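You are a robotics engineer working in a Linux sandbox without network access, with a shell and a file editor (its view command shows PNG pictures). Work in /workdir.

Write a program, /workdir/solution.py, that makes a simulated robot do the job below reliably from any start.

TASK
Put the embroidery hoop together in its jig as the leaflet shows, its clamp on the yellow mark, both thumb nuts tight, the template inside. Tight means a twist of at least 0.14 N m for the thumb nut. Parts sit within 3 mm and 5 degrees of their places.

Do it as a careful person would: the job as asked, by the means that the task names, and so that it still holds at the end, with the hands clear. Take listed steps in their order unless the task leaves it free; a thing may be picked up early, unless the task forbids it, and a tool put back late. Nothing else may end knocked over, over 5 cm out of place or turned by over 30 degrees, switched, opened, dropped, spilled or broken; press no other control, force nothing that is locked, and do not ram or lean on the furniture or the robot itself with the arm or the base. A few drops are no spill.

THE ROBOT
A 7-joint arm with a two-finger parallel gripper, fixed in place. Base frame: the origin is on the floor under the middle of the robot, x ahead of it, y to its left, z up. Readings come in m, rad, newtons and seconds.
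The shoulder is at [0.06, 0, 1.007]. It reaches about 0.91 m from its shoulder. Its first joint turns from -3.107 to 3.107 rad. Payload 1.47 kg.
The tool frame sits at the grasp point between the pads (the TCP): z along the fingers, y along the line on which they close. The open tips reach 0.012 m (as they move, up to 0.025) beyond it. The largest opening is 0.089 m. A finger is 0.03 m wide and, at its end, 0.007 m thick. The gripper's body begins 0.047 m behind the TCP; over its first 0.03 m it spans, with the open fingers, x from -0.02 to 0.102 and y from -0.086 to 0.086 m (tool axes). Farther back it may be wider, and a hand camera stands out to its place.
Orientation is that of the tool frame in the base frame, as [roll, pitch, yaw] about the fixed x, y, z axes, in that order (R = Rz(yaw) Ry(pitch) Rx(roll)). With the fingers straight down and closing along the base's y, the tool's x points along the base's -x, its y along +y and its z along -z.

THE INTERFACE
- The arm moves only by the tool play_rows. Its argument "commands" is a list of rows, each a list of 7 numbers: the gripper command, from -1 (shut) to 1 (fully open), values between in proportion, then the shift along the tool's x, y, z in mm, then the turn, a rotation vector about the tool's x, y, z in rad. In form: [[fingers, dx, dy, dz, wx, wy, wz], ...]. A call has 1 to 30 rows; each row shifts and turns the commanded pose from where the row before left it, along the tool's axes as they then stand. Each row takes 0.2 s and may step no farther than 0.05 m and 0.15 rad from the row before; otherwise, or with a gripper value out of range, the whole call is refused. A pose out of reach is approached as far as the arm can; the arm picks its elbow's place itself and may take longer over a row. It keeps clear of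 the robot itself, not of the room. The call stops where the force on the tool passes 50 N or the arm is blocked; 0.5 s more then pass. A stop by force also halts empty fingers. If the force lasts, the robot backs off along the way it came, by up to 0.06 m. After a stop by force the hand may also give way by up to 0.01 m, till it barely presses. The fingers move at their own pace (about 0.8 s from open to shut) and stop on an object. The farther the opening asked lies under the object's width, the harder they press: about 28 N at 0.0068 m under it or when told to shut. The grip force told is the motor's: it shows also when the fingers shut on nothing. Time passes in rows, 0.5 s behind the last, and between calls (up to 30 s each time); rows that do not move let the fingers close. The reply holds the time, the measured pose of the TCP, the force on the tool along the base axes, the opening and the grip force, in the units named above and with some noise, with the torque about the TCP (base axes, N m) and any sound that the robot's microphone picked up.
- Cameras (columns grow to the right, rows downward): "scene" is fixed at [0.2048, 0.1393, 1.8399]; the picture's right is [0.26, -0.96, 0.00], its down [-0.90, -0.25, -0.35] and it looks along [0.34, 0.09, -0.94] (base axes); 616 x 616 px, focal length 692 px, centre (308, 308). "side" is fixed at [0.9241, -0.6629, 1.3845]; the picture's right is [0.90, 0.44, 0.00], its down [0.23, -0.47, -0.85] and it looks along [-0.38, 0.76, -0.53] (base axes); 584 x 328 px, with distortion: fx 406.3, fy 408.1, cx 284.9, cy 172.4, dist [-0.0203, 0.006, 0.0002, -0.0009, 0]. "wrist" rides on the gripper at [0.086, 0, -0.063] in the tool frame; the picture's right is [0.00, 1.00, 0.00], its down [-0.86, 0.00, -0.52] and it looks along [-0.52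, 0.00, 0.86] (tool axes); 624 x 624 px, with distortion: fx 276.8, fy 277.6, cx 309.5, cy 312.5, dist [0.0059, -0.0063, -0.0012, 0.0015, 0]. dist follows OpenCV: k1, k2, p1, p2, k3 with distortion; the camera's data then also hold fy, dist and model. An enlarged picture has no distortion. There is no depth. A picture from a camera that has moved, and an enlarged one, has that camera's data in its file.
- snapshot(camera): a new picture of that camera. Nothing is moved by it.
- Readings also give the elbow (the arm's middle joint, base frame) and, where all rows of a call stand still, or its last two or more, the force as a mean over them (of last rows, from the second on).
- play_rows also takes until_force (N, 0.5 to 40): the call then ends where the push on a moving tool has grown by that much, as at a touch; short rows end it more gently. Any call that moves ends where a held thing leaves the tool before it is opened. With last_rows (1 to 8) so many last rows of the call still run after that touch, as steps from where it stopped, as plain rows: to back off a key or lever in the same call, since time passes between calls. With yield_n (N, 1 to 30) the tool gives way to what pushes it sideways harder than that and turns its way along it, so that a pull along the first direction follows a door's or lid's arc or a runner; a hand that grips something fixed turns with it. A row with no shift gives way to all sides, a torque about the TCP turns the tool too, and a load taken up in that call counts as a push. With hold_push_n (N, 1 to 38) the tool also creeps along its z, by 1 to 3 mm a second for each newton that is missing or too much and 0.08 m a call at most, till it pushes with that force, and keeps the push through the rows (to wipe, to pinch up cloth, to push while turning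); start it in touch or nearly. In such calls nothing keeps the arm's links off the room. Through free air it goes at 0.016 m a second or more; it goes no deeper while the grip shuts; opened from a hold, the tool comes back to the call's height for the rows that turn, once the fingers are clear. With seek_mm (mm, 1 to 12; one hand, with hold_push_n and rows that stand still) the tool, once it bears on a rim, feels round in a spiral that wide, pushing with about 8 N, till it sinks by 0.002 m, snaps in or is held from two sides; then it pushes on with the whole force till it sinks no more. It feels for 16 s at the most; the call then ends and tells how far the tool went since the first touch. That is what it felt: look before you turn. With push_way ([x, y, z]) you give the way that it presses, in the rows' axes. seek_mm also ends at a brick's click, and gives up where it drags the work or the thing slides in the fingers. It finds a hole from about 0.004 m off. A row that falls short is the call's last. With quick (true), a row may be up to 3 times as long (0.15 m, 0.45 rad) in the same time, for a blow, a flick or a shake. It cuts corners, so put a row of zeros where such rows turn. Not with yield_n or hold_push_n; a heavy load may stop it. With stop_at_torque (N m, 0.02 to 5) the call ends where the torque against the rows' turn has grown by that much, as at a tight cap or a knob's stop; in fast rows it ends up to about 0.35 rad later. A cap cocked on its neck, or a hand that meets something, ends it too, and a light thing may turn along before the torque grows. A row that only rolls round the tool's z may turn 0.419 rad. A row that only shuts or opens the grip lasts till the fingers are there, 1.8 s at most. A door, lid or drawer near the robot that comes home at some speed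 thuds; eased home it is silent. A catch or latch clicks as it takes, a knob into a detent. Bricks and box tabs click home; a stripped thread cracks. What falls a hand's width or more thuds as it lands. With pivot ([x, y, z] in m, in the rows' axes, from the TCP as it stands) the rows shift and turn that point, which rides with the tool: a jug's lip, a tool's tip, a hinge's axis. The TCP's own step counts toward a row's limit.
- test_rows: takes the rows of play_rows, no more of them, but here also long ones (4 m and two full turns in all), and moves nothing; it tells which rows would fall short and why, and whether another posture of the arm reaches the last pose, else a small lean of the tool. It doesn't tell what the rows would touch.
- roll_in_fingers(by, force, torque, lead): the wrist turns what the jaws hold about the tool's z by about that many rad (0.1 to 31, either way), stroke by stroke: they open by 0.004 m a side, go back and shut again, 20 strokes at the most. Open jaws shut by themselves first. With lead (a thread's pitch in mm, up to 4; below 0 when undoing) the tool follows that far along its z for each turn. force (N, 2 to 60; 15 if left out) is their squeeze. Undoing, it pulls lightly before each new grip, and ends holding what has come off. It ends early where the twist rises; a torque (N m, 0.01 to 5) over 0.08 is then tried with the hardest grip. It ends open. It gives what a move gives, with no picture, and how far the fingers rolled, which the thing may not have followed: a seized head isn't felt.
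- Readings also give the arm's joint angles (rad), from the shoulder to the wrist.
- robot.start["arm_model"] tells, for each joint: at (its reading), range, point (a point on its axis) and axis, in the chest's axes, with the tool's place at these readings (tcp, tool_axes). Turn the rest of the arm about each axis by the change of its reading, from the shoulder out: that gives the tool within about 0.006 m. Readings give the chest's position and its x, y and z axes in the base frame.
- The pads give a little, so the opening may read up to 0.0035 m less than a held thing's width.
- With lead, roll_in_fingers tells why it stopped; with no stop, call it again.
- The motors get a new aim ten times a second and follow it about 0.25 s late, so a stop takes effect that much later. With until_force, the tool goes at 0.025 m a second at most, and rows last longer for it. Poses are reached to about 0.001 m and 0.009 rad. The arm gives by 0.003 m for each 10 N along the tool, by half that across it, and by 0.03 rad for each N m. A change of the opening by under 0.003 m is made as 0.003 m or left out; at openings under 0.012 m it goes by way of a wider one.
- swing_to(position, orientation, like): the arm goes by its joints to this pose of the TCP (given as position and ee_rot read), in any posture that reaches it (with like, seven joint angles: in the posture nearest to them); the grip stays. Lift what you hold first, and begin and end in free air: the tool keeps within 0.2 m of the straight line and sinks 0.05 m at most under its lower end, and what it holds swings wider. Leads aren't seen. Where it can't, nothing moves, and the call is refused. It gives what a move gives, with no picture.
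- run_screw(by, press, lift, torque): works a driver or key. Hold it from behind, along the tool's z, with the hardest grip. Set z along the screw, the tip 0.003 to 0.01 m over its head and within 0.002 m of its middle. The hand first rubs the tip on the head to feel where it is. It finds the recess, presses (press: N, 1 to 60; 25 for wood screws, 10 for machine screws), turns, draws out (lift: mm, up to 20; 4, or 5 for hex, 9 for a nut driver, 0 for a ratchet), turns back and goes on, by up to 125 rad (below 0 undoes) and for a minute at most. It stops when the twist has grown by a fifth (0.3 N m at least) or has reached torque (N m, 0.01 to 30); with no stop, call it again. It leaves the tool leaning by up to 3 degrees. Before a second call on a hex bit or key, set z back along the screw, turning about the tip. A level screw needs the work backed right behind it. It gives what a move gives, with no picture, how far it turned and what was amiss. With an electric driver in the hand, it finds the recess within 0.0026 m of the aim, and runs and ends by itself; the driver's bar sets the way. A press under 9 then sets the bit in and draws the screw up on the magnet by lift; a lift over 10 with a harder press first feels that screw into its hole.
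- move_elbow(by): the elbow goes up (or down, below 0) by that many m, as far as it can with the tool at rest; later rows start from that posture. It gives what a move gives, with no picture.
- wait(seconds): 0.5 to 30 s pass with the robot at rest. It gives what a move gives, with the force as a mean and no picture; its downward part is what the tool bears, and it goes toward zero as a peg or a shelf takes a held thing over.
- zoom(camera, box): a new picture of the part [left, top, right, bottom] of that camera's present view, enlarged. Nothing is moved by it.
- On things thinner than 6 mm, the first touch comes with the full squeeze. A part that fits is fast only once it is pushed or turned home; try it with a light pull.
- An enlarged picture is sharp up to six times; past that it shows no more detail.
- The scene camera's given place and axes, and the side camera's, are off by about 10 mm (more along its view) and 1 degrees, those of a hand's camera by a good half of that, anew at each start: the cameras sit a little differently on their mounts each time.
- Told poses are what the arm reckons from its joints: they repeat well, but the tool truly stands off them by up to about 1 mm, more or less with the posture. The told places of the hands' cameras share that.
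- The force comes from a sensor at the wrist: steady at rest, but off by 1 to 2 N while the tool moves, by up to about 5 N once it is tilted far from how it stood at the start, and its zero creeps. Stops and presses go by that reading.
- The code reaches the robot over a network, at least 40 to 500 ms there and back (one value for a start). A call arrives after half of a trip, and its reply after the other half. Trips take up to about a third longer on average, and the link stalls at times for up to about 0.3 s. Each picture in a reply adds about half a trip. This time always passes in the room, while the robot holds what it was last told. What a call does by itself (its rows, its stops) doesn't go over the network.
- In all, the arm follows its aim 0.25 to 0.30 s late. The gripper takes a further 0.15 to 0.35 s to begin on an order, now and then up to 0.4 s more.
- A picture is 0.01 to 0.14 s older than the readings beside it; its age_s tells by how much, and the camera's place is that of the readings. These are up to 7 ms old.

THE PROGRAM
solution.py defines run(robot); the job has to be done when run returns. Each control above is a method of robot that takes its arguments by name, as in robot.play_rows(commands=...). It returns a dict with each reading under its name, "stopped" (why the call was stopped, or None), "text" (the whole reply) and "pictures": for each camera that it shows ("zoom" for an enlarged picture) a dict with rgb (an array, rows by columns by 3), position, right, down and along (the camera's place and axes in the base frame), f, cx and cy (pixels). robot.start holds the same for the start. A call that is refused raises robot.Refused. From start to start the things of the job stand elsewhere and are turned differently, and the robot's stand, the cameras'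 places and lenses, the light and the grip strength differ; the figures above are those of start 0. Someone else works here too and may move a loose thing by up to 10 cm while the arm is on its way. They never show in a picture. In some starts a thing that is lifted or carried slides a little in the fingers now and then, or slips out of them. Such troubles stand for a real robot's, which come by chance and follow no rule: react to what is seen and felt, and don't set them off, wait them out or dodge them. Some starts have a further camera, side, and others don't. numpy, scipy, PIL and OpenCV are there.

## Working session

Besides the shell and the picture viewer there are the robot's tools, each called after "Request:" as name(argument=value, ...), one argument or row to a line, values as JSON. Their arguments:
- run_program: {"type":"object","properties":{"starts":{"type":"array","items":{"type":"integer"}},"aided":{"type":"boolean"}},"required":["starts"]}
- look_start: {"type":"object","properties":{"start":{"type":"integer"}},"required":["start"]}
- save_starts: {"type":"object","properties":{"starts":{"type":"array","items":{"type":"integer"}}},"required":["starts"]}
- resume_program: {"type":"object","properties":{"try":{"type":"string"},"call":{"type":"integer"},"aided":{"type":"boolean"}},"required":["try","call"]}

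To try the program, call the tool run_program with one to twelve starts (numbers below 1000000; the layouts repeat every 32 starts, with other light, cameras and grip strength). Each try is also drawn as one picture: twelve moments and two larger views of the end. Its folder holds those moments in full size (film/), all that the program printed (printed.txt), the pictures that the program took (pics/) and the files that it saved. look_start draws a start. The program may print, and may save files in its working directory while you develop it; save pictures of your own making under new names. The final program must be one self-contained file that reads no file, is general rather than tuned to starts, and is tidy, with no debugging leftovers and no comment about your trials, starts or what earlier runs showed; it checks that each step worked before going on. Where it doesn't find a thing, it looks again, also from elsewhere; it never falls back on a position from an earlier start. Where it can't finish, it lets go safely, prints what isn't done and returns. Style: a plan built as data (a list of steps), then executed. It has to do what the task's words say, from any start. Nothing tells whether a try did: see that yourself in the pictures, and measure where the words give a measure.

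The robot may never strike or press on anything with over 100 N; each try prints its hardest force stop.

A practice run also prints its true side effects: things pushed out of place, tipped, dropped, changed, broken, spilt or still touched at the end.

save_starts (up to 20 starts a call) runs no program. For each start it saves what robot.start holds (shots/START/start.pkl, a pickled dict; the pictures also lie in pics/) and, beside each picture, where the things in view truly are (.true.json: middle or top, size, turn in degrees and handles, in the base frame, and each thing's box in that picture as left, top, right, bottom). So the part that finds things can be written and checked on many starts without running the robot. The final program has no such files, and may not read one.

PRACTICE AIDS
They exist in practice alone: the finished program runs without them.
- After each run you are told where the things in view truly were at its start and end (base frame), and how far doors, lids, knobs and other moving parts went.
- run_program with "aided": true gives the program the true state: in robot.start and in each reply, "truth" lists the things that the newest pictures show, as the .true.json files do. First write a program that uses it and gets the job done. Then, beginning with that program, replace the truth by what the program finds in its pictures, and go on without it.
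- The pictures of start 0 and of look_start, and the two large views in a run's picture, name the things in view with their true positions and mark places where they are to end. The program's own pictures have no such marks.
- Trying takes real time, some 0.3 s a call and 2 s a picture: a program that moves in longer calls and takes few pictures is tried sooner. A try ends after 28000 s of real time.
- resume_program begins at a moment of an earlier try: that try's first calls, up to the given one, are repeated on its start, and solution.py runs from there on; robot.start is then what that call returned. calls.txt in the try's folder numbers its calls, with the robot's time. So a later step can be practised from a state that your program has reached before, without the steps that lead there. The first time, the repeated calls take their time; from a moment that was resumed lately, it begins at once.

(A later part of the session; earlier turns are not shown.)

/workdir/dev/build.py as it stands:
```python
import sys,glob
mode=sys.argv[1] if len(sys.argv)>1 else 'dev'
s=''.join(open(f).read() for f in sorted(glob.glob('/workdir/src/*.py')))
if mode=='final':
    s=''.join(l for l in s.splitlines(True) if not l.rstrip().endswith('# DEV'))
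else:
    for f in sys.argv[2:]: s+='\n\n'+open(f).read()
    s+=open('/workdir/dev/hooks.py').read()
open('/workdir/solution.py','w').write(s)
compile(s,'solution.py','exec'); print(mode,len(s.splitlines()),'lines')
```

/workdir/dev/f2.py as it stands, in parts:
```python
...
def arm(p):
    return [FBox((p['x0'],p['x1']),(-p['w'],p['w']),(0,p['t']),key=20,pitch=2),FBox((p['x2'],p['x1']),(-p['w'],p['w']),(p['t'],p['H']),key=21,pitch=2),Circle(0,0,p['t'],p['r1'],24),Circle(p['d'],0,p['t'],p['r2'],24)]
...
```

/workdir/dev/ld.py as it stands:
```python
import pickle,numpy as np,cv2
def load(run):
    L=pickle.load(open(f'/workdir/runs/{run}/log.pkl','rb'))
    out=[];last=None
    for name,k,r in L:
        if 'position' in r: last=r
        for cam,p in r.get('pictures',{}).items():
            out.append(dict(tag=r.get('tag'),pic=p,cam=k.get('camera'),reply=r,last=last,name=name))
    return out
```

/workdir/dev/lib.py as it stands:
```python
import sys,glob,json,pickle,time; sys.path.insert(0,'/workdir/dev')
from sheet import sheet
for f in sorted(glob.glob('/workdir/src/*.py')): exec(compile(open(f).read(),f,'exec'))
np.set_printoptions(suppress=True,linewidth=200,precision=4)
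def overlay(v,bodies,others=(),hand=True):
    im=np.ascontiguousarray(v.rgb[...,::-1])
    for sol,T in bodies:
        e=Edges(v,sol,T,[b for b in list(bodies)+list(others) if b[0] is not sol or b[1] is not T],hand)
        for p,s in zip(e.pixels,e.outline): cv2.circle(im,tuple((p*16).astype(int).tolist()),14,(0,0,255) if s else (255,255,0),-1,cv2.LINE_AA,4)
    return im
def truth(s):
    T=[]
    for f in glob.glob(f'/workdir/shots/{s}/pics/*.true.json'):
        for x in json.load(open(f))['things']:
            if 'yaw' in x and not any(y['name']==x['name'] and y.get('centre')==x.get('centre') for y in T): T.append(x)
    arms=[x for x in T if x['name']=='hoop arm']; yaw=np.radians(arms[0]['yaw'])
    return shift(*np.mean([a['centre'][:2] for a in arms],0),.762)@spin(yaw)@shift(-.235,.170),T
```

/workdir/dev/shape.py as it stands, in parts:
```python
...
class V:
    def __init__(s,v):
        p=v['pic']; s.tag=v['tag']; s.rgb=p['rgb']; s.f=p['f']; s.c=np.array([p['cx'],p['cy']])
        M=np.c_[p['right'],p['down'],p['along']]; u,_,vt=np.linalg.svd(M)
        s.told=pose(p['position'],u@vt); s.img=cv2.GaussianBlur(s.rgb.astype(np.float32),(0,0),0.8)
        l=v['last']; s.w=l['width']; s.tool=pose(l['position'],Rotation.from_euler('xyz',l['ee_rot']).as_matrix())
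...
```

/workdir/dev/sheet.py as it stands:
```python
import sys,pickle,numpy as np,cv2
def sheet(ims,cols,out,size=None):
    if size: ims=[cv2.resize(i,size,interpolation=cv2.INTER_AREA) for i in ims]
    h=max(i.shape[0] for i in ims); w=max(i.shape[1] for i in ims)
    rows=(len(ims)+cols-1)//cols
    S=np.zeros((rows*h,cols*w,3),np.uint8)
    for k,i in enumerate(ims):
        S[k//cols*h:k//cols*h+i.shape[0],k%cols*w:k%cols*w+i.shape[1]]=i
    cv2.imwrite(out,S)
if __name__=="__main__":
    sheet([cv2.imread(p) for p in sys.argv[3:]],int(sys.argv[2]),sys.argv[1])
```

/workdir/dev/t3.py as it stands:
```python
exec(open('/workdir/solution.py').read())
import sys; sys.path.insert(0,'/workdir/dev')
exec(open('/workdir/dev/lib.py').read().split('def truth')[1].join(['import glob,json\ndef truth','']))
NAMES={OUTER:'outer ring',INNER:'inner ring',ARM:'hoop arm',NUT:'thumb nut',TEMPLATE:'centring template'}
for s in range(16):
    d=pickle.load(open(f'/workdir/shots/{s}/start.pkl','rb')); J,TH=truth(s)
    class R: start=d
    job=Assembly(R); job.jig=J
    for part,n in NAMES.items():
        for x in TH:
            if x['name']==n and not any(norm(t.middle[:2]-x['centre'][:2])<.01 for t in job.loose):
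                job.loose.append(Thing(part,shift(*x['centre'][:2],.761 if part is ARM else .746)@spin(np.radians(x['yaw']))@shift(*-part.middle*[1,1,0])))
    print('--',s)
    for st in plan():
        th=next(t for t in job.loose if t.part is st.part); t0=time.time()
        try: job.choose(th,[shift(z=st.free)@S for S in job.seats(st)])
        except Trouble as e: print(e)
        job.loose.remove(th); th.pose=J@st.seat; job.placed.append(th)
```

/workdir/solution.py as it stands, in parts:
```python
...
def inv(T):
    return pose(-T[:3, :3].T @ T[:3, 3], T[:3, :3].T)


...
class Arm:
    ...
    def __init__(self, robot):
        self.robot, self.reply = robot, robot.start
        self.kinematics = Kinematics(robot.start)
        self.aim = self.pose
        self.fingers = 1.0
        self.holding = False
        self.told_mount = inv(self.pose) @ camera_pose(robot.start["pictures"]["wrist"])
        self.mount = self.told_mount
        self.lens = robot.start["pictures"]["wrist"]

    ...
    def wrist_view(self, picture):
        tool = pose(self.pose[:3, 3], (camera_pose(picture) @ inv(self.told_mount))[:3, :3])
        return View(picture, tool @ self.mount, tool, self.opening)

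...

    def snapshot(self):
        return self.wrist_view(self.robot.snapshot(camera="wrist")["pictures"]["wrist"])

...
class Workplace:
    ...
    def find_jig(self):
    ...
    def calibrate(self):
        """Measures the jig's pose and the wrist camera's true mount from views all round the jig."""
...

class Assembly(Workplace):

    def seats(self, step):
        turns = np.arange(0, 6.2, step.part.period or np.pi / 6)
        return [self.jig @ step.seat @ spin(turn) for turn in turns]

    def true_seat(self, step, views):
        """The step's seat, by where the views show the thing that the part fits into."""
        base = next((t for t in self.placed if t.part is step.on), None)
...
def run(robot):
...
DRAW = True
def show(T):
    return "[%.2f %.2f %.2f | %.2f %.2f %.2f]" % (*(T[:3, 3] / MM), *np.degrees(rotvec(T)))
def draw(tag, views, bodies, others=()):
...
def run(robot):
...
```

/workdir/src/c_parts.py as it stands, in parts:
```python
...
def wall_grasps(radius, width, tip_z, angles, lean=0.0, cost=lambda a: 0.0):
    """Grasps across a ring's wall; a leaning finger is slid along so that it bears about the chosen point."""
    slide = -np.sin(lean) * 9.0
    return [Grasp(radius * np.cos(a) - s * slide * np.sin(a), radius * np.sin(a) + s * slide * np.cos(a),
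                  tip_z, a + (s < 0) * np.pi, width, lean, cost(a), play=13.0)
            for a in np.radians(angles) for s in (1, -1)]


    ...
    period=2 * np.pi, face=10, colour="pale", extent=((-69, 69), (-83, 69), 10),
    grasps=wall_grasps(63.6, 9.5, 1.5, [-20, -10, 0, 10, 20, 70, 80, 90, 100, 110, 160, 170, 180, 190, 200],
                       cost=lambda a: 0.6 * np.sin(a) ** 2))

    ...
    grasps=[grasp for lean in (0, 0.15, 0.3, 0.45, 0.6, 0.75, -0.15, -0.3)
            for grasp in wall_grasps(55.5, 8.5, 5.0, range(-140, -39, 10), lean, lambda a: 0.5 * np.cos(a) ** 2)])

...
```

```bash
cd /workdir; python - <<'EOF'
p='/workdir/src/c_parts.py'; s=open(p).read()
s=s.replace("""    grasps=wall_grasps(63.6, 9.5, 1.5, [-20, -10, 0, 10, 20, 70, 80, 90, 100, 110, 160, 170, 180, 190, 200],
                       cost=lambda a: 0.6 * np.sin(a) ** 2))""","""    grasps=wall_grasps(63.6, 9.5, 1.5, [-10, 0, 10, 20, 160, 170, 180, 190]) + wall_grasps(70.6, 23.5, 1.5, [-90]))""")
s=s.replace("wall_grasps(55.5, 8.5, 5.0, range","wall_grasps(55.5, 8.5, 6.0, range")
open(p,'w').write(s)
EOF
python dev/build.py dev; time python dev/t3.py | grep -v "hoop arm" | paste - - - | cut -c1-200
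```

```text
dev 1323 lines
-- 0	choose outer ring 0.99 lean 0.0 at [  0.  -70.6  26.4] rolls -0.07 1.15	choose inner ring 2.94 lean 0.45 at [  5.3 -57.1  34.3] rolls 0.37 0.81
-- 1	choose outer ring 1.18 lean 0.0 at [  0.  -70.6  26.4] rolls -1.38 1.15	choose inner ring 1.12 lean 0 at [  0.  -55.5  30.4] rolls 1.51 1.17
-- 2	choose outer ring 0.99 lean 0.0 at [  0.  -70.6  26.4] rolls 0.1 1.15	choose inner ring 2.98 lean 0.45 at [ 32.6 -47.2  34.3] rolls -0.58 0.93
-- 3	choose outer ring 1.13 lean 0.0 at [  0.  -70.6  26.4] rolls -1.2 1.11	choose inner ring 2.49 lean 0.3 at [ -9.7 -55.5  33.6] rolls -0.6 -1.65
-- 4	choose outer ring 1.0 lean 0.0 at [  0.  -70.6  26.4] rolls -0.18 1.19	choose inner ring 2.93 lean 0.45 at [  5.3 -57.1  34.3] rolls 0.22 0.84
-- 5	choose outer ring 1.03 lean 0.0 at [  0.  -70.6  26.4] rolls -0.16 1.29	choose inner ring 3.76 lean 0.6 at [ -1.2 -58.6  34.3] rolls -0.41 -1.49
-- 6	choose outer ring 1.33 lean 0.0 at [  0.  -70.6  26.4] rolls 1.01 -1.93	choose inner ring 1.28 lean 0 at [ 35.7 -42.5  30.4] rolls 1.73 0.46
-- 7	choose outer ring 1.48 lean 0.0 at [  0.  -70.6  26.4] rolls 1.81 -1.71	choose inner ring 0.97 lean 0 at [ 19.  -52.2  30.4] rolls 0.69 1.05
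-- 8	choose outer ring 1.04 lean 0.0 at [  0.  -70.6  26.4] rolls 0.01 1.36	choose inner ring 1.03 lean 0 at [ 27.8 -48.1  30.4] rolls 0.94 0.8
-- 9	choose outer ring 1.25 lean 0.0 at [  0.  -70.6  26.4] rolls 0.32 -1.95	choose inner ring 2.44 lean 0.3 at [ -9.7 -55.5  33.6] rolls -0.23 -1.58
-- 10	choose outer ring 1.2 lean 0.0 at [  0.  -70.6  26.4] rolls -0.13 -1.85	choose inner ring 2.43 lean 0.3 at [  0.1 -56.4  33.6] rolls -0.32 -1.67
-- 11	choose outer ring 1.23 lean 0.0 at [  0.  -70.6  26.4] rolls -0.38 -1.9	choose inner ring 0.93 lean 0 at [  0.  -55.5  30.4] rolls 0.41 1.25
-- 12	choose outer ring 1.46 lean 0.0 at [  0.  -70.6  26.4] rolls 1.52 -1.93	choose inner ring 1.17 lean 0 at [  0.  -55.5  30.4] rolls -0.71 -1.92
-- 13	choose outer ring 2.53 lean 0.0 at [-62.6 -11.   26. ] rolls 1.62 -0.43	choose inner ring 3.66 lean 0.6 at [  1.2 -58.6  34.3] rolls 0.83 0.85
-- 14	choose outer ring 1.04 lean 0.0 at [  0.  -70.6  26.4] rolls 0.15 1.34	choose inner ring 1.8 lean 0.15 at [-39.5 -39.3  32.3] rolls 0.53 -1.13
-- 15	choose outer ring 1.34 lean 0.0 at [  0.  -70.6  26.4] rolls -0.74 -2.07	choose inner ring 2.94 lean 0.45 at [-14.5 -55.5  34.3] rolls 0.39 1.11
real	0m16.853s
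user	0m16.692s
sys	0m0.077s
```

Request:
run_program(
  starts=[7],
)

```text
start 7: the program ran to its end; ended at 317 s after 171 calls; force stops 0; side effects: none; picture: runs/006_start7/film.png
truly, at the start (base frame, m): outer ring middle [0.224, 0.446, 0.751], turned 144.0 degrees; inner ring middle [0.714, 0.119, 0.761], turned -53.0 degrees; hoop arm middle [0.53, 0.042, 0.769], turned -45.0 degrees; hoop arm middle [0.573, 0.086, 0.769], turned -45.0 degrees; centring template middle [0.32, 0.575, 0.76], turned 47.0 degrees; thumb nut middle [0.25, 0.276, 0.754], turned -116.0 degrees; thumb nut middle [0.474, 0.2, 0.754], turned 123.0 degrees; hoop jig middle [0.504, 0.349, 0.763], turned -45.0 degrees; hoop board middle [0.527, 0.371, 0.743], turned -45.0 degrees; arm rest middle [0.552, 0.064, 0.753], turned -45.0 degrees; leaflet middle [0.667, 0.512, 0.879], turned -45.0 degrees
truly, at the end (base frame, m): outer ring middle [0.501, 0.345, 0.767], turned -44.0 degrees; inner ring middle [0.506, 0.35, 0.777], turned -45.0 degrees; hoop arm middle [0.43, 0.425, 0.787], turned 136.0 degrees; hoop arm middle [0.582, 0.274, 0.787], turned -45.0 degrees; centring template middle [0.32, 0.575, 0.76], turned 47.0 degrees; thumb nut middle [0.25, 0.276, 0.754], turned -116.0 degrees; thumb nut middle [0.474, 0.2, 0.754], turned 123.0 degrees; hoop jig middle [0.504, 0.349, 0.763], turned -45.0 degrees; hoop board middle [0.527, 0.371, 0.743], turned -45.0 degrees; leaflet middle [0.667, 0.512, 0.879], turned -45.0 degrees; purple banded cone middle [0.117, 0.58, 0.787], turned -105.0 degrees; order label middle [0.17, 0.7, 0.815], turned -45.0 degrees; orange banded cone middle [0.062, 0.525, 0.787], turned 115.0 degrees; label feeder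 middle [0.188, 0.718, 0.777], turned -45.0 degrees; arm rest middle [0.552, 0.064, 0.753], turned -45.0 degrees; teal banded cone middle [0.062, 0.635, 0.787], turned -175.0 degrees
truly, parts that move: order carton right wall turns from 90 (shut) to 0 (open) degrees: 2 at the start, 2 to 2 on the way, 2 at the end
 0.33] w 0.0089
   (ov 7)
grip inner ring 0.92 change [0.14 -0.10 0.10 | -0.11 -0.16 -0.03] w 0.0089
   (ov 8)
base 0.87 [0.11 -0.10 0.03 | -0.00 0.01 0.04]
   (ov 9)
above [0.09 0.31 7.12 | -0.01 0.11 -0.37]
lowered [0.65 -0.26 0.82 | -0.01 0.11 -0.37] None [0.1, 0.1, -1.2] [-0.05, 0.04, 0.01]
check inner ring 0.84 [-0.21 0.06 -0.12 | 0.05 -0.06 0.45]
   (ov 10)
== the right arm on its ear
choose hoop arm 1.1 lean 0 at [42.   0.  19.2] rolls -2.2 -1.89
measure hoop arm 0.83 [202.03 -139.25 -0.83 | 0.00 -0.01 0.00]
   (ov 11)
shut hoop arm 0.0318 24.4 [0.1, 0.2, -0.2]
grip hoop arm 0.68 change [-0.26 0.26 0.63 | -0.39 0.42 -0.26] w 0.0318
   (ov 12)
grip hoop arm 0.74 change [-0.14 0.01 0.28 | 0.47 1.66 0.03] w 0.0318
   (ov 13)
base 0.94 [-0.07 -0.07 0.00 | -0.00 -0.00 -0.03]
   (ov 14)
above [0.15 -0.15 14.54 | -0.04 0.11 -0.25]
   <124 play_rows> time: 233.9 / contact_force: [-0.4, 0.0, 0.5] / moment: [0.05, -0.02, 0.01] / width: 0.0318 / grasp_force: 24.9 / stopped in row 16: the force on the tool changed by as much as was asked; the commanded pose now lies on the row's line, as far along as the tool got
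lowered [0.80 0.16 1.43 | -0.08 0.23 -0.14] stopped in row 16: the force on the tool changed by as much as was asked; the commanded pose now lies on the row's line, as far along as the tool got [-0.4, 0.0, 0.5] [0.05, -0.02, 0.01]
check hoop arm 0.8 [-0.01 1.00 1.96 | -1.61 3.00 -0.63]
   (ov 15)
== the left arm on its ear
choose hoop arm 1.31 lean 0 at [42.   0.  19.2] rolls -2.28 1.66
measure hoop arm 0.82 [201.97 -201.19 -0.85 | -0.00 -0.01 -0.03]
   (ov 16)
shut hoop arm 0.0318 25.0 [-0.3, -0.4, 0.6]
grip hoop arm 0.71 change [-0.25 -0.09 0.22 | -0.04 0.34 -0.18] w 0.0318
   (ov 17)
grip hoop arm 0.72 change [0.13 -0.03 -0.32 | -0.74 -0.33 0.06] w 0.0318
   (ov 18)
base 0.91 [0.34 0.36 0.03 | 0.00 0.00 0.07]
   (ov 19)
above [-0.60 -0.43 14.29 | -0.09 0.07 0.12]
   <161 play_rows> time: 299.7 / contact_force: [-0.2, 0.0, 0.5] / moment: [-0.02, 0.03, 0.02] / width: 0.0318 / grasp_force: 25.3 / stopped in row 16: the force on the tool changed by as much as was asked; the commanded pose now lies on the row's line, as far along as the tool got
lowered [0.04 -0.50 1.09 | -0.09 0.07 0.12] stopped in row 16: the force on the tool changed by as much as was asked; the commanded pose now lies on the row's line, as far along as the tool got [-0.2, 0.0, 0.5] [-0.02, 0.03, 0.02]
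check hoop arm 0.8 [-1.16 -0.71 2.14 | 1.52 3.27 1.45]
   (ov 20)
calls 172 cpu 24
```

```bash
cd /workdir; head -45 runs/006_start7/printed.txt | cut -c1-260; cd runs/006_start7; python ../../dev/sheet.py /workdir/dev/s1.png 1 ov_014_base.jpg ov_020_check.jpg
```

```text
calibration view 0.87
calibration view 0.87
calibration view 0.88
calibration view 0.87
calibration view 0.84
calibration view 0.88
jig [0.5058 0.35   0.7621] -44.97 mount [ 86.    0.5 -73.4] [0.87, 0.86, 0.81, 0.83, 0.86, 0.88]
== the outer ring in the jig, its clamp on the yellow mark
survey hoop arm 1.0 [200.00 -140.00 -1.00 | 0.00 0.00 0.00]
survey template 0.99 [-290.00 27.50 -16.00 | 0.00 0.00 0.00]
survey hoop arm 0.98 [200.00 -200.00 -1.00 | 0.00 0.00 0.00]
survey thumb nut 0.94 [87.50 -127.50 -16.00 | 0.00 0.00 0.00]
survey thumb nut 0.94 [-125.00 -230.00 -16.00 | 0.00 0.00 0.00]
survey outer ring 0.91 [-265.00 -137.50 -16.00 | -0.00 -0.00 -170.00]
survey inner ring 0.89 [310.00 -17.50 -16.00 | 0.00 0.00 170.00]
choose outer ring 1.47 lean 0.0 at [  0.  -70.6  26.4] rolls 1.8 -1.71
measure outer ring 0.79 [-266.34 -138.80 -15.25 | -0.07 -0.18 -171.44]
   (ov 1)
shut outer ring 0.0241 25.3 [-0.2, 0.4, 0.3]
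grip outer ring 0.83 change [-0.29 0.65 0.21 | -0.15 0.14 -0.18] w 0.0241
   (ov 2)
grip outer ring 0.86 change [-0.05 -0.12 0.15 | -0.03 -0.00 -0.13] w 0.0241
   (ov 3)
base 0.88 [-0.23 -0.18 -0.08 | -0.01 -0.00 -0.05]
   (ov 4)
above [0.32 -0.27 12.65 | -0.23 0.02 0.13]
   <52 play_rows> time: 110.7 / contact_force: [-0.3, -0.1, 0.3] / moment: [0.05, -0.07, 0.01] / width: 0.0241 / grasp_force: 24.7 / stopped in row 14: the force on the tool changed by as much as was asked; the commanded pose now lies on the row's line, as far
lowered [0.15 0.10 1.18 | -0.05 0.08 0.13] stopped in row 14: the force on the tool changed by as much as was asked; the commanded pose now lies on the row's line, as far along as the tool got [-0.3, -0.1, 0.3] [0.05, -0.07, 0.01]
check outer ring 0.82 [0.15 -0.13 1.00 | 0.18 -0.04 0.58]
   (ov 5)
== the inner ring in the outer ring
choose inner ring 1.49 lean 0 at [ 19.  -52.2  30.4] rolls 0.73 1.05
measure inner ring 0.91 [311.26 -16.26 -15.92 | 0.04 -0.04 -8.47]
   (ov 6)
shut inner ring 0.0089 24.9 [0.0, -0.2, -0.2]
grip inner ring 0.96 change [0.49 0.21 0.24 | -0.03 -0.15 0.33] w 0.0089
   (ov 7)
grip inner ring 0.92 change [0.14 -0.10 0.10 | -0.11 -0.16 -0.03] w 0.0089
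   (ov 8)
base 0.87 [0.11 -0.10 0.03 | -0.00 0.01 0.04]
   (ov 9)
above [0.09 0.31 7.12 | -0.01 0.11 -0.37]
lowered [0.65 -0.26 0.82 | -0.01 0.11 -0.37] None [0.1, 0.1, -1.2] [-0.05, 0.04, 0.01]
check inner ring 0.84 [-0.21 0.06 -0.12 | 0.05 -0.06 0.45]
   (ov 10)
```

View /workdir/dev/s1.png

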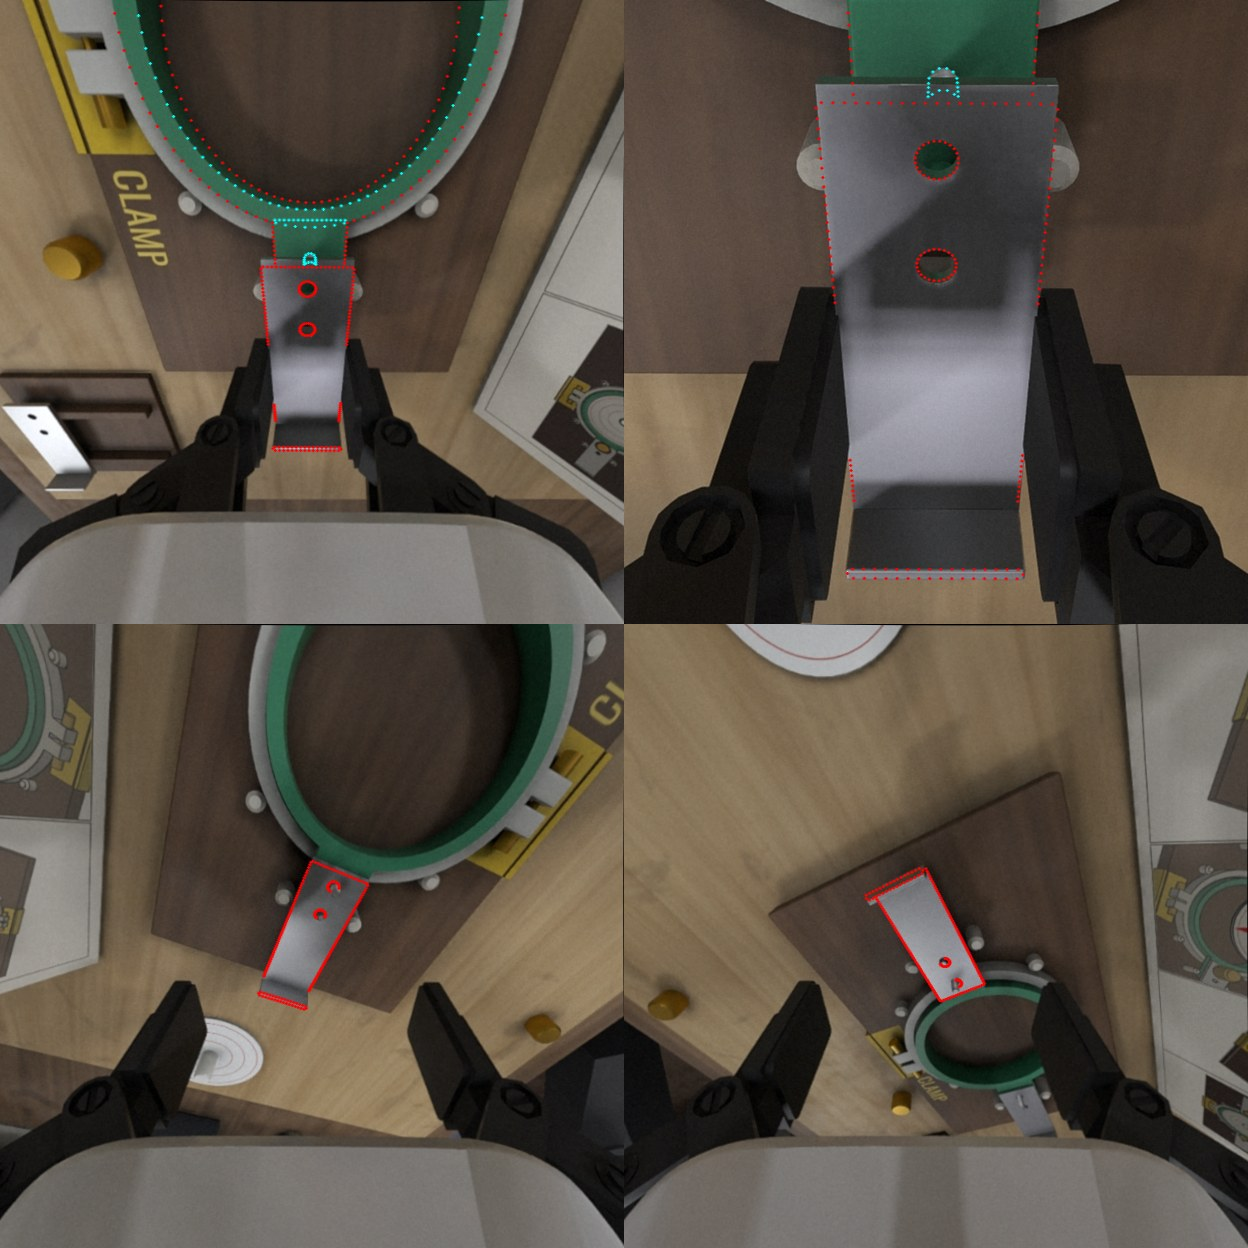

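```bash
cd /workdir; cat dev/shape.py | head -90; cat dev/f5.py; ls runs/006_start7/pics | grep png | wc -l; cat > dev/replay.py <<'EOF'
"""replay(run): runs solution.py's run() on logged replies, collecting the (tag, views, bodies, others) of each draw()."""
import pickle,sys,os,io,contextlib,numpy as np,cv2
def unpack(r):
    r=dict(r); r['pictures']={k:dict(p,rgb=cv2.imdecode(p['rgb'],1)) for k,p in r.get('pictures',{}).items()}; return r
class Done(BaseException): pass
class Replay:
    class Refused(Exception): pass
    def __init__(s,run):
        s.log=pickle.load(open(f'/workdir/runs/{run}/log.pkl','rb')); s.i=0; s.start=unpack(s.log[0][2])
    def __getattr__(s,name):
        def call(**k):
            s.i+=1
            if s.i>=len(s.log) or s.log[s.i][0]!=name: raise Done(f'diverged at {s.i}: {name}')
            return unpack(s.log[s.i][2])
        return call
def views_of(run,G,mount=None):
    """all wrist views of a run with the given mount: {call index: View}"""
    R=Replay(run); a=G['Arm'](R); out={}
    if mount is not None: a.mount=mount
    for i,(n,k,r) in enumerate(R.log):
        if 'position' in r: a.reply=r
        if n in('snapshot','zoom') and k['camera']=='wrist':
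            out[i]=a.wrist_view(list(unpack(r)['pictures'].values())[0])
    return a,out
def calibrated(run,G):
    R=Replay(run); job=G['Assembly'](R)
    with contextlib.redirect_stdout(io.StringIO()):
        job.find_jig(); job.calibrate()
    a,V=views_of(run,G,job.arm.mount)
    return job,V
EOF
cat > dev/t5.py <<'EOF'
exec(open('/workdir/solution.py').read()); DRAW=False
import sys; sys.path.insert(0,'/workdir/dev')
from replay import *; from sheet import sheet
job,V=calibrated('006_start7',globals())
for i,v in V.items(): print(i,round(v.f),v.opening,show(inv(job.jig)@v.tool))
EOF
python dev/t5.py
```

```text
import sys; sys.path.insert(0,'/workdir/dev')
from ld import load
from sheet import sheet
exec(open('/workdir/src/a_geom.py').read()); exec(open('/workdir/src/b_solids.py').read())
from scipy.optimize import least_squares
def tip(w): return np.interp(w,[0,.008,.022,.045,.067,.089],[.0247,.0251,.0257,.0238,.0199,.0128])
def hand(w):
    t=tip(w)/MM; h=w/2/MM; o=[Box((-38,38),(-60,60),(-120,-45),drawn=False,pitch=99)]
    o=[]
    for s in(1,-1):
        o+=[Box((-16.5,16.5),(s*(h-.5),s*(h+8)),(t-60,t+1),pitch=99),Box((-17,17),(s*h,s*(h+14)),(t-60,t-18),pitch=99),Box((-22,22),(s*(h-3),s*80),(-90,t-42),pitch=99)]
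    return o
class V:
    def __init__(s,v):
        p=v['pic']; s.tag=v['tag']; s.rgb=p['rgb']; s.f=p['f']; s.c=np.array([p['cx'],p['cy']])
        M=np.c_[p['right'],p['down'],p['along']]; u,_,vt=np.linalg.svd(M)
        s.told=pose(p['position'],u@vt); s.img=cv2.GaussianBlur(s.rgb.astype(np.float32),(0,0),0.8)
        l=v['last']; s.w=l['width']; s.tool=pose(l['position'],Rotation.from_euler('xyz',l['ee_rot']).as_matrix())
    def proj(s,P,cam):
        q=apply(inv(cam),P); return q[:,:2]/q[:,2:]*s.f+s.c-PIX,q[:,2]
PIX=0.5
def all_edges(solids,eye):
    return [np.concatenate(v) for v in zip(*[s.edges(eye) for s in solids if s.drawn])]
def measure(v,cam,solids,T,L):
    eye=cam[:3,3]; P,Tn,sil,vis=all_edges(solids,apply(inv(T),eye)); W=apply(T,P)
    uv,z=v.proj(W,cam); uv2,_=v.proj(apply(T,P+Tn*1e-4),cam); t=unit(uv2-uv); n=np.c_[-t[:,1],t[:,0]]
    vis=vis&~hidden(W,eye,[(solids,T),(hand(v.w),v.tool)])&(uv>4).all(1)&(uv<619).all(1)&((uv[:,1]-v.c[1])/v.f<0.74)&(z>0)
    Lp=int(max(2,L*v.f/np.median(z)))+1
    s=np.arange(-Lp-1,Lp+2)
    prof=0
    for k in(-1,0,1):
        g=(uv[:,None]+s[None,:,None]*n[:,None]+k*t[:,None]).astype(np.float32)
        prof=prof+cv2.remap(v.img,g[...,0],g[...,1],cv2.INTER_LINEAR,borderMode=cv2.BORDER_REPLICATE)/3
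    G=np.linalg.norm(prof[:,2:]-prof[:,:-2],axis=2)/2
    pk=(G[:,1:-1]>=G[:,2:])&(G[:,1:-1]>G[:,:-2])
    sc=np.where(pk,G[:,1:-1]*np.exp(-0.5*(s[2:-2]/Lp*1.5)**2),0); j=sc.argmax(1)+1; i=np.arange(len(j))
    a,b,c=G[i,j-1],G[i,j],G[i,j+1]; off=s[1:-1][j]+0.5*(a-c)/np.minimum(a-2*b+c,-1e-6)
    ok=vis&(sc.max(1)>2.5)
    return dict(ok=ok,vis=vis,n=n,obs=uv+off[:,None]*n,w=np.clip(b/10,0,1)*np.where(sil,1,.7),uv=uv,sil=sil,scale=z/v.f/MM)
def fit(views,build,par,free,T,fix,Ls,freecam=False,dof=(0,1,2,5),pervw=True,verbose=True):
    par=dict(par); dv=np.zeros((len(views),6)); dof=list(dof)
    for L in Ls:
        sol=build(par)
        ms=[measure(v,v.told@fix@pose(d[:3],d[3:]),sol,T,L*MM) for v,d in zip(views,dv)]
        nf=len(free); cache={}
        def unpack(x):
            p=dict(par); p.update({k:par[k]+x[i] for i,k in enumerate(free)})
            d=np.zeros(6); d[dof]=x[nf:nf+len(dof)]; d*=[MM]*3+[.01]*3
            T2=shift(*d[:3])@T@pose(turn=d[3:]); k=nf+len(dof)
            c=x[k:k+6]*([MM]*3+[.01]*3) if freecam else np.zeros(6); k+=6*freecam
            e=dv+(x[k:].reshape(-1,6)*([MM]*3+[.01]*3) if pervw else 0)
            return p,T2,fix@pose(c[:3],c[3:]),e
        def res(x,split=False):
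            p,T2,f2,e=unpack(x); key=tuple(x[:nf])
            if key not in cache: cache[key]=build(p)
            so=cache[key]; out=[]
            for v,m,d in zip(views,ms,e):
                cam=v.told@f2@pose(d[:3],d[3:]); P=all_edges(so,apply(inv(T2),cam[:3,3]))[0]
                if len(P)!=len(m['ok']): out.append(np.zeros(m['ok'].sum())); continue
                uv,_=v.proj(apply(T2,P[m['ok']]),cam)
                out.append(((uv-m['obs'][m['ok']])*m['n'][m['ok']]).sum(1)*m['scale'][m['ok']])
            if split: return out
            sg=max(L/4,0.1)
            r=np.concatenate(out)/sg; r=np.sign(r)*np.sqrt(np.log1p(r*r))*np.concatenate([m['w'][m['ok']] for m in ms])*sg/.3
            return np.r_[r,(e/([.3*MM]*3+[.001]*3)).ravel(),x[:nf]*0.3]
        n=nf+len(dof)+6*freecam+6*len(views)*pervw
        x=np.zeros(n)
        for it in range(3):
            r0=res(x); J=np.array([(res(x+1e-3*np.eye(n)[i])-r0)/1e-3 for i in range(n)]).T
            x=x-np.linalg.solve(J.T@J+1e-3*np.eye(n),J.T@r0)
        rr=res(x,True); par,T,fix,dv=unpack(x)
        if verbose: print('L',L,'med',np.round([np.median(np.abs(r)) for r in rr],2))
    print({k:round(float(par[k]),2) for k in free}); print('T',T[:3,3].round(4),np.degrees(rotvec(T)).round(2),'fix',(fix[:3,3]/MM).round(2),np.degrees(rotvec(fix)).round(3))
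    if pervw: print('dv mm',np.abs(dv[:,:3]).max(1).round(5)/MM)
    return par,T,fix,dv
def overlay(v,cam,sol,T):
    m=measure(v,cam,sol,T,0.3*MM); im=np.ascontiguousarray(v.rgb[...,::-1])
    for p,s in zip(m['uv'][m['vis']],m['sil'][m['vis']]): cv2.circle(im,tuple((p*16).astype(int).tolist()),14,(0,0,255) if s else (255,255,0),-1,cv2.LINE_AA,4)
    return im
_counts={}; _k=[0]; _round=round
class FBox(Box):
    def __init__(s,x,y,z,pitch=3.0,drawn=True,key=None):
        lo,hi=np.sort(np.array([x,y,z],float)*MM,axis=1).T
        if key not in _counts: _counts[key]=Box(x,y,z,pitch)
        b=_counts[key]; s.low,s.high,s.drawn=lo,hi,drawn
        s.rims=[lo+(b.rims[0]-b.low)/(b.high-b.low)*(hi-lo)]+b.rims[1:]
MOUNT=pose((.0862,0,-.0629),Rotation.from_matrix([[0,-0.8562,-0.5167],[1,0,0],[0,-0.5167,0.8562]]).as_matrix())
class V2(V):
    def __init__(s,v):
        V.__init__(s,v); s.tool=pose(s.tool[:3,3],(s.told@inv(MOUNT))[:3,:3]); s.told=s.tool@MOUNT
exec(open('/workdir/dev/shape.py').read())
import pickle
src=open('/workdir/dev/f2.py').read(); exec(src[src.index('def jig'):src.index('par,T,fix=')])
VS=[V2(v) for v in load('004_start7')]
par,T,fix,T0,fix0=pickle.load(open('/workdir/dev/jig7c.pkl','rb'))
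_,T,fix,dv=fit(VS[:12],jig,par,[],shift(.001,0,.001)@T,fix,[1.5,1,.7,.5],freecam=True,verbose=False)
V0=[V2(v) for v in load('003_start0')]
v0=[V0[i] for i in (2,4,6,8,10,12,14)]
_,T0,fix0,dv=fit(v0,jig,par,[],shift(-.0006,-.0008,.001)@T0,fix0,[1.5,1,.7,.5],freecam=True,verbose=False)
pickle.dump((par,T,fix,T0,fix0),open('/workdir/dev/jig7d.pkl','wb'))
_hand=hand; hand=lambda w:[]
def fing(w):
    h=w/2/MM
    def b(p):
        o=[]
        for s in(1,-1):
            o+=[FBox((-p['a'],p['a']),(s*(h+p['p']),s*(h+p['t'])),(p['tip']-35,p['tip']),pitch=1,key=(50,s)),FBox((-p['b'],p['b']),(s*(h+p['i']),s*(h+p['p'])),(p['tip']-35,p['ptip']),pitch=1,key=(51,s))]
        return o
    return b
_ae=all_edges
def all_edges(solids,eye):
    P,Tn,sil,vis=_ae(solids,eye); tp=P[:,2].max()
    inner=np.abs(P[:,1])<np.abs(P[:,1]).min()+1e-4; outer=np.abs(P[:,1])>np.abs(P[:,1]).max()-1e-4
    vert=np.abs(Tn[:,2])>.5; alongx=np.abs(Tn[:,0])>.5; alongy=np.abs(Tn[:,1])>.5
    keep=(outer&vert&(P[:,0]>0)&(P[:,2]<tp-.003)&(P[:,2]>tp-.012))|(alongy&(P[:,0]>0)&(P[:,2]>tp-.003))|(inner&alongx&(P[:,2]>tp-.005)&(np.abs(P[:,0])<.012))|(inner&vert&(P[:,0]<0)&(P[:,2]<tp-.005)&(P[:,2]>tp-.03))
    return P,Tn,sil,vis&keep
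ims=[]
VF=[V2(v) for v in load('005_start7')[:8]]
for vs,fx in [([VF[1]],fix),([VS[0]],fix),([VS[4]],fix),([V0[15]],fix0),([VF[3]],fix),([VF[5]],fix),([V0[18]],fix0),([VF[7]],fix)]:
    v=vs[0]; t=tip(v.w)/MM
    p=dict(a=15,b=14.5,p=2,t=7,i=0,tip=t,ptip=t-1)
    print('w',v.w,'touch tip',t)
    p,Tf,_,_=fit(vs,fing(v.w),p,['tip','ptip','t','i'],v.tool,fx,[1.5,1,.5,.3],dof=(0,1),pervw=False,verbose=False)
    print('   dy',((inv(v.tool)@Tf)[:3,3]/MM).round(2))
    ims.append(overlay(v,v.told@fx,fing(v.w)(p),v.tool))
sheet([ims[0],ims[3],ims[5]],3,'/workdir/dev/s1.png')
44
4 277 0.0888 [6.77 -27.71 154.10 | -179.79 0.84 0.31]
7 277 0.0888 [-29.23 -38.09 87.60 | -172.67 -25.74 -30.55]
10 277 0.0888 [7.41 -27.36 104.20 | -127.89 -126.56 0.27]
13 277 0.0888 [6.96 -72.05 127.10 | -118.70 -117.71 -17.66]
16 277 0.0888 [42.90 -38.55 87.50 | -23.96 -158.57 -4.23]
19 277 0.0888 [6.84 -27.36 154.40 | 0.80 179.88 -0.05]
22 277 0.0888 [226.14 -116.01 258.50 | -150.05 -80.71 -22.70]
25 277 0.0888 [-4.27 -176.27 268.60 | -134.30 -114.27 -6.50]
28 277 0.0888 [-231.71 -110.45 264.70 | -97.80 -139.65 -9.69]
32 277 0.0363 [-276.87 -68.07 69.80 | 179.22 15.67 -0.34]
33 530 0.0363 [-276.87 -68.07 69.80 | 179.22 15.67 -0.34]
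42 277 0.0241 [-276.17 -68.78 70.50 | 179.41 13.78 -0.34]
43 446 0.0241 [-276.17 -68.78 70.50 | 179.41 13.78 -0.34]
47 277 0.0241 [0.52 -70.84 51.60 | -1.00 179.72 -0.04]
48 455 0.0241 [0.52 -70.84 51.60 | -1.00 179.72 -0.03]
59 277 0.0884 [-0.36 -7.13 68.80 | -176.32 -35.95 0.22]
62 277 0.0884 [-0.15 -7.20 68.90 | 39.38 175.32 0.10]
66 277 0.0207 [319.92 -72.92 73.50 | 179.22 15.76 -0.37]
67 417 0.0207 [319.92 -72.92 73.50 | 179.22 15.76 -0.37]
80 277 0.0089 [321.62 -70.52 75.90 | 179.02 18.25 0.63]
81 303 0.0089 [321.62 -70.52 75.90 | 179.02 18.25 0.64]
85 277 0.0089 [18.78 -51.76 54.20 | -177.28 -30.32 -0.65]
86 304 0.0089 [18.78 -51.76 54.20 | -177.28 -30.32 -0.65]
98 277 0.0888 [0.28 0.15 70.10 | -176.38 -35.49 -0.02]
101 277 0.0888 [-0.00 0.58 70.30 | 39.62 175.53 -0.48]
105 277 0.0422 [241.68 -140.76 78.20 | 0.27 179.82 0.27]
106 1057 0.0422 [241.68 -140.76 78.20 | 0.26 179.82 0.27]
116 277 0.0318 [243.87 -139.14 68.60 | 0.34 179.94 0.10]
117 781 0.0318 [243.87 -139.14 68.60 | 0.34 179.94 0.10]
121 277 0.0318 [116.17 -0.40 63.70 | -0.39 179.78 0.56]
122 717 0.0318 [116.17 -0.40 63.70 | -0.38 179.78 0.56]
131 277 0.0888 [109.88 -0.05 87.80 | 176.04 36.10 -0.38]
134 277 0.0888 [110.23 0.45 87.60 | 39.65 175.37 0.10]
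138 277 0.0422 [242.78 -200.02 79.40 | -0.10 -179.93 0.09]
139 1053 0.0422 [242.78 -200.02 79.40 | -0.10 -179.93 0.09]
149 277 0.0318 [243.70 -200.94 69.20 | -0.11 -179.94 0.08]
150 774 0.0318 [243.70 -200.94 69.20 | -0.11 -179.94 0.08]
154 277 0.0318 [-116.04 0.71 64.10 | 179.99 0.36 -0.82]
155 715 0.0318 [-116.04 0.71 64.10 | 179.99 0.36 -0.82]
168 277 0.0888 [-108.90 -0.35 86.90 | -176.13 -35.79 0.28]
171 277 0.0888 [-109.25 -0.28 86.90 | -39.44 -175.61 -0.30]
```

```bash
cd /workdir; cat > dev/t5.py <<'EOF'
exec(open('/workdir/solution.py').read()); DRAW=False
import sys; sys.path.insert(0,'/workdir/dev')
from replay import *; from sheet import sheet
job,V=calibrated('006_start7',globals())
sheet([V[i].rgb[...,::-1] for i in (106,139,117,155)],2,'/workdir/dev/s1.png')
EOF
python dev/t5.py
```

```text
(no output)
```

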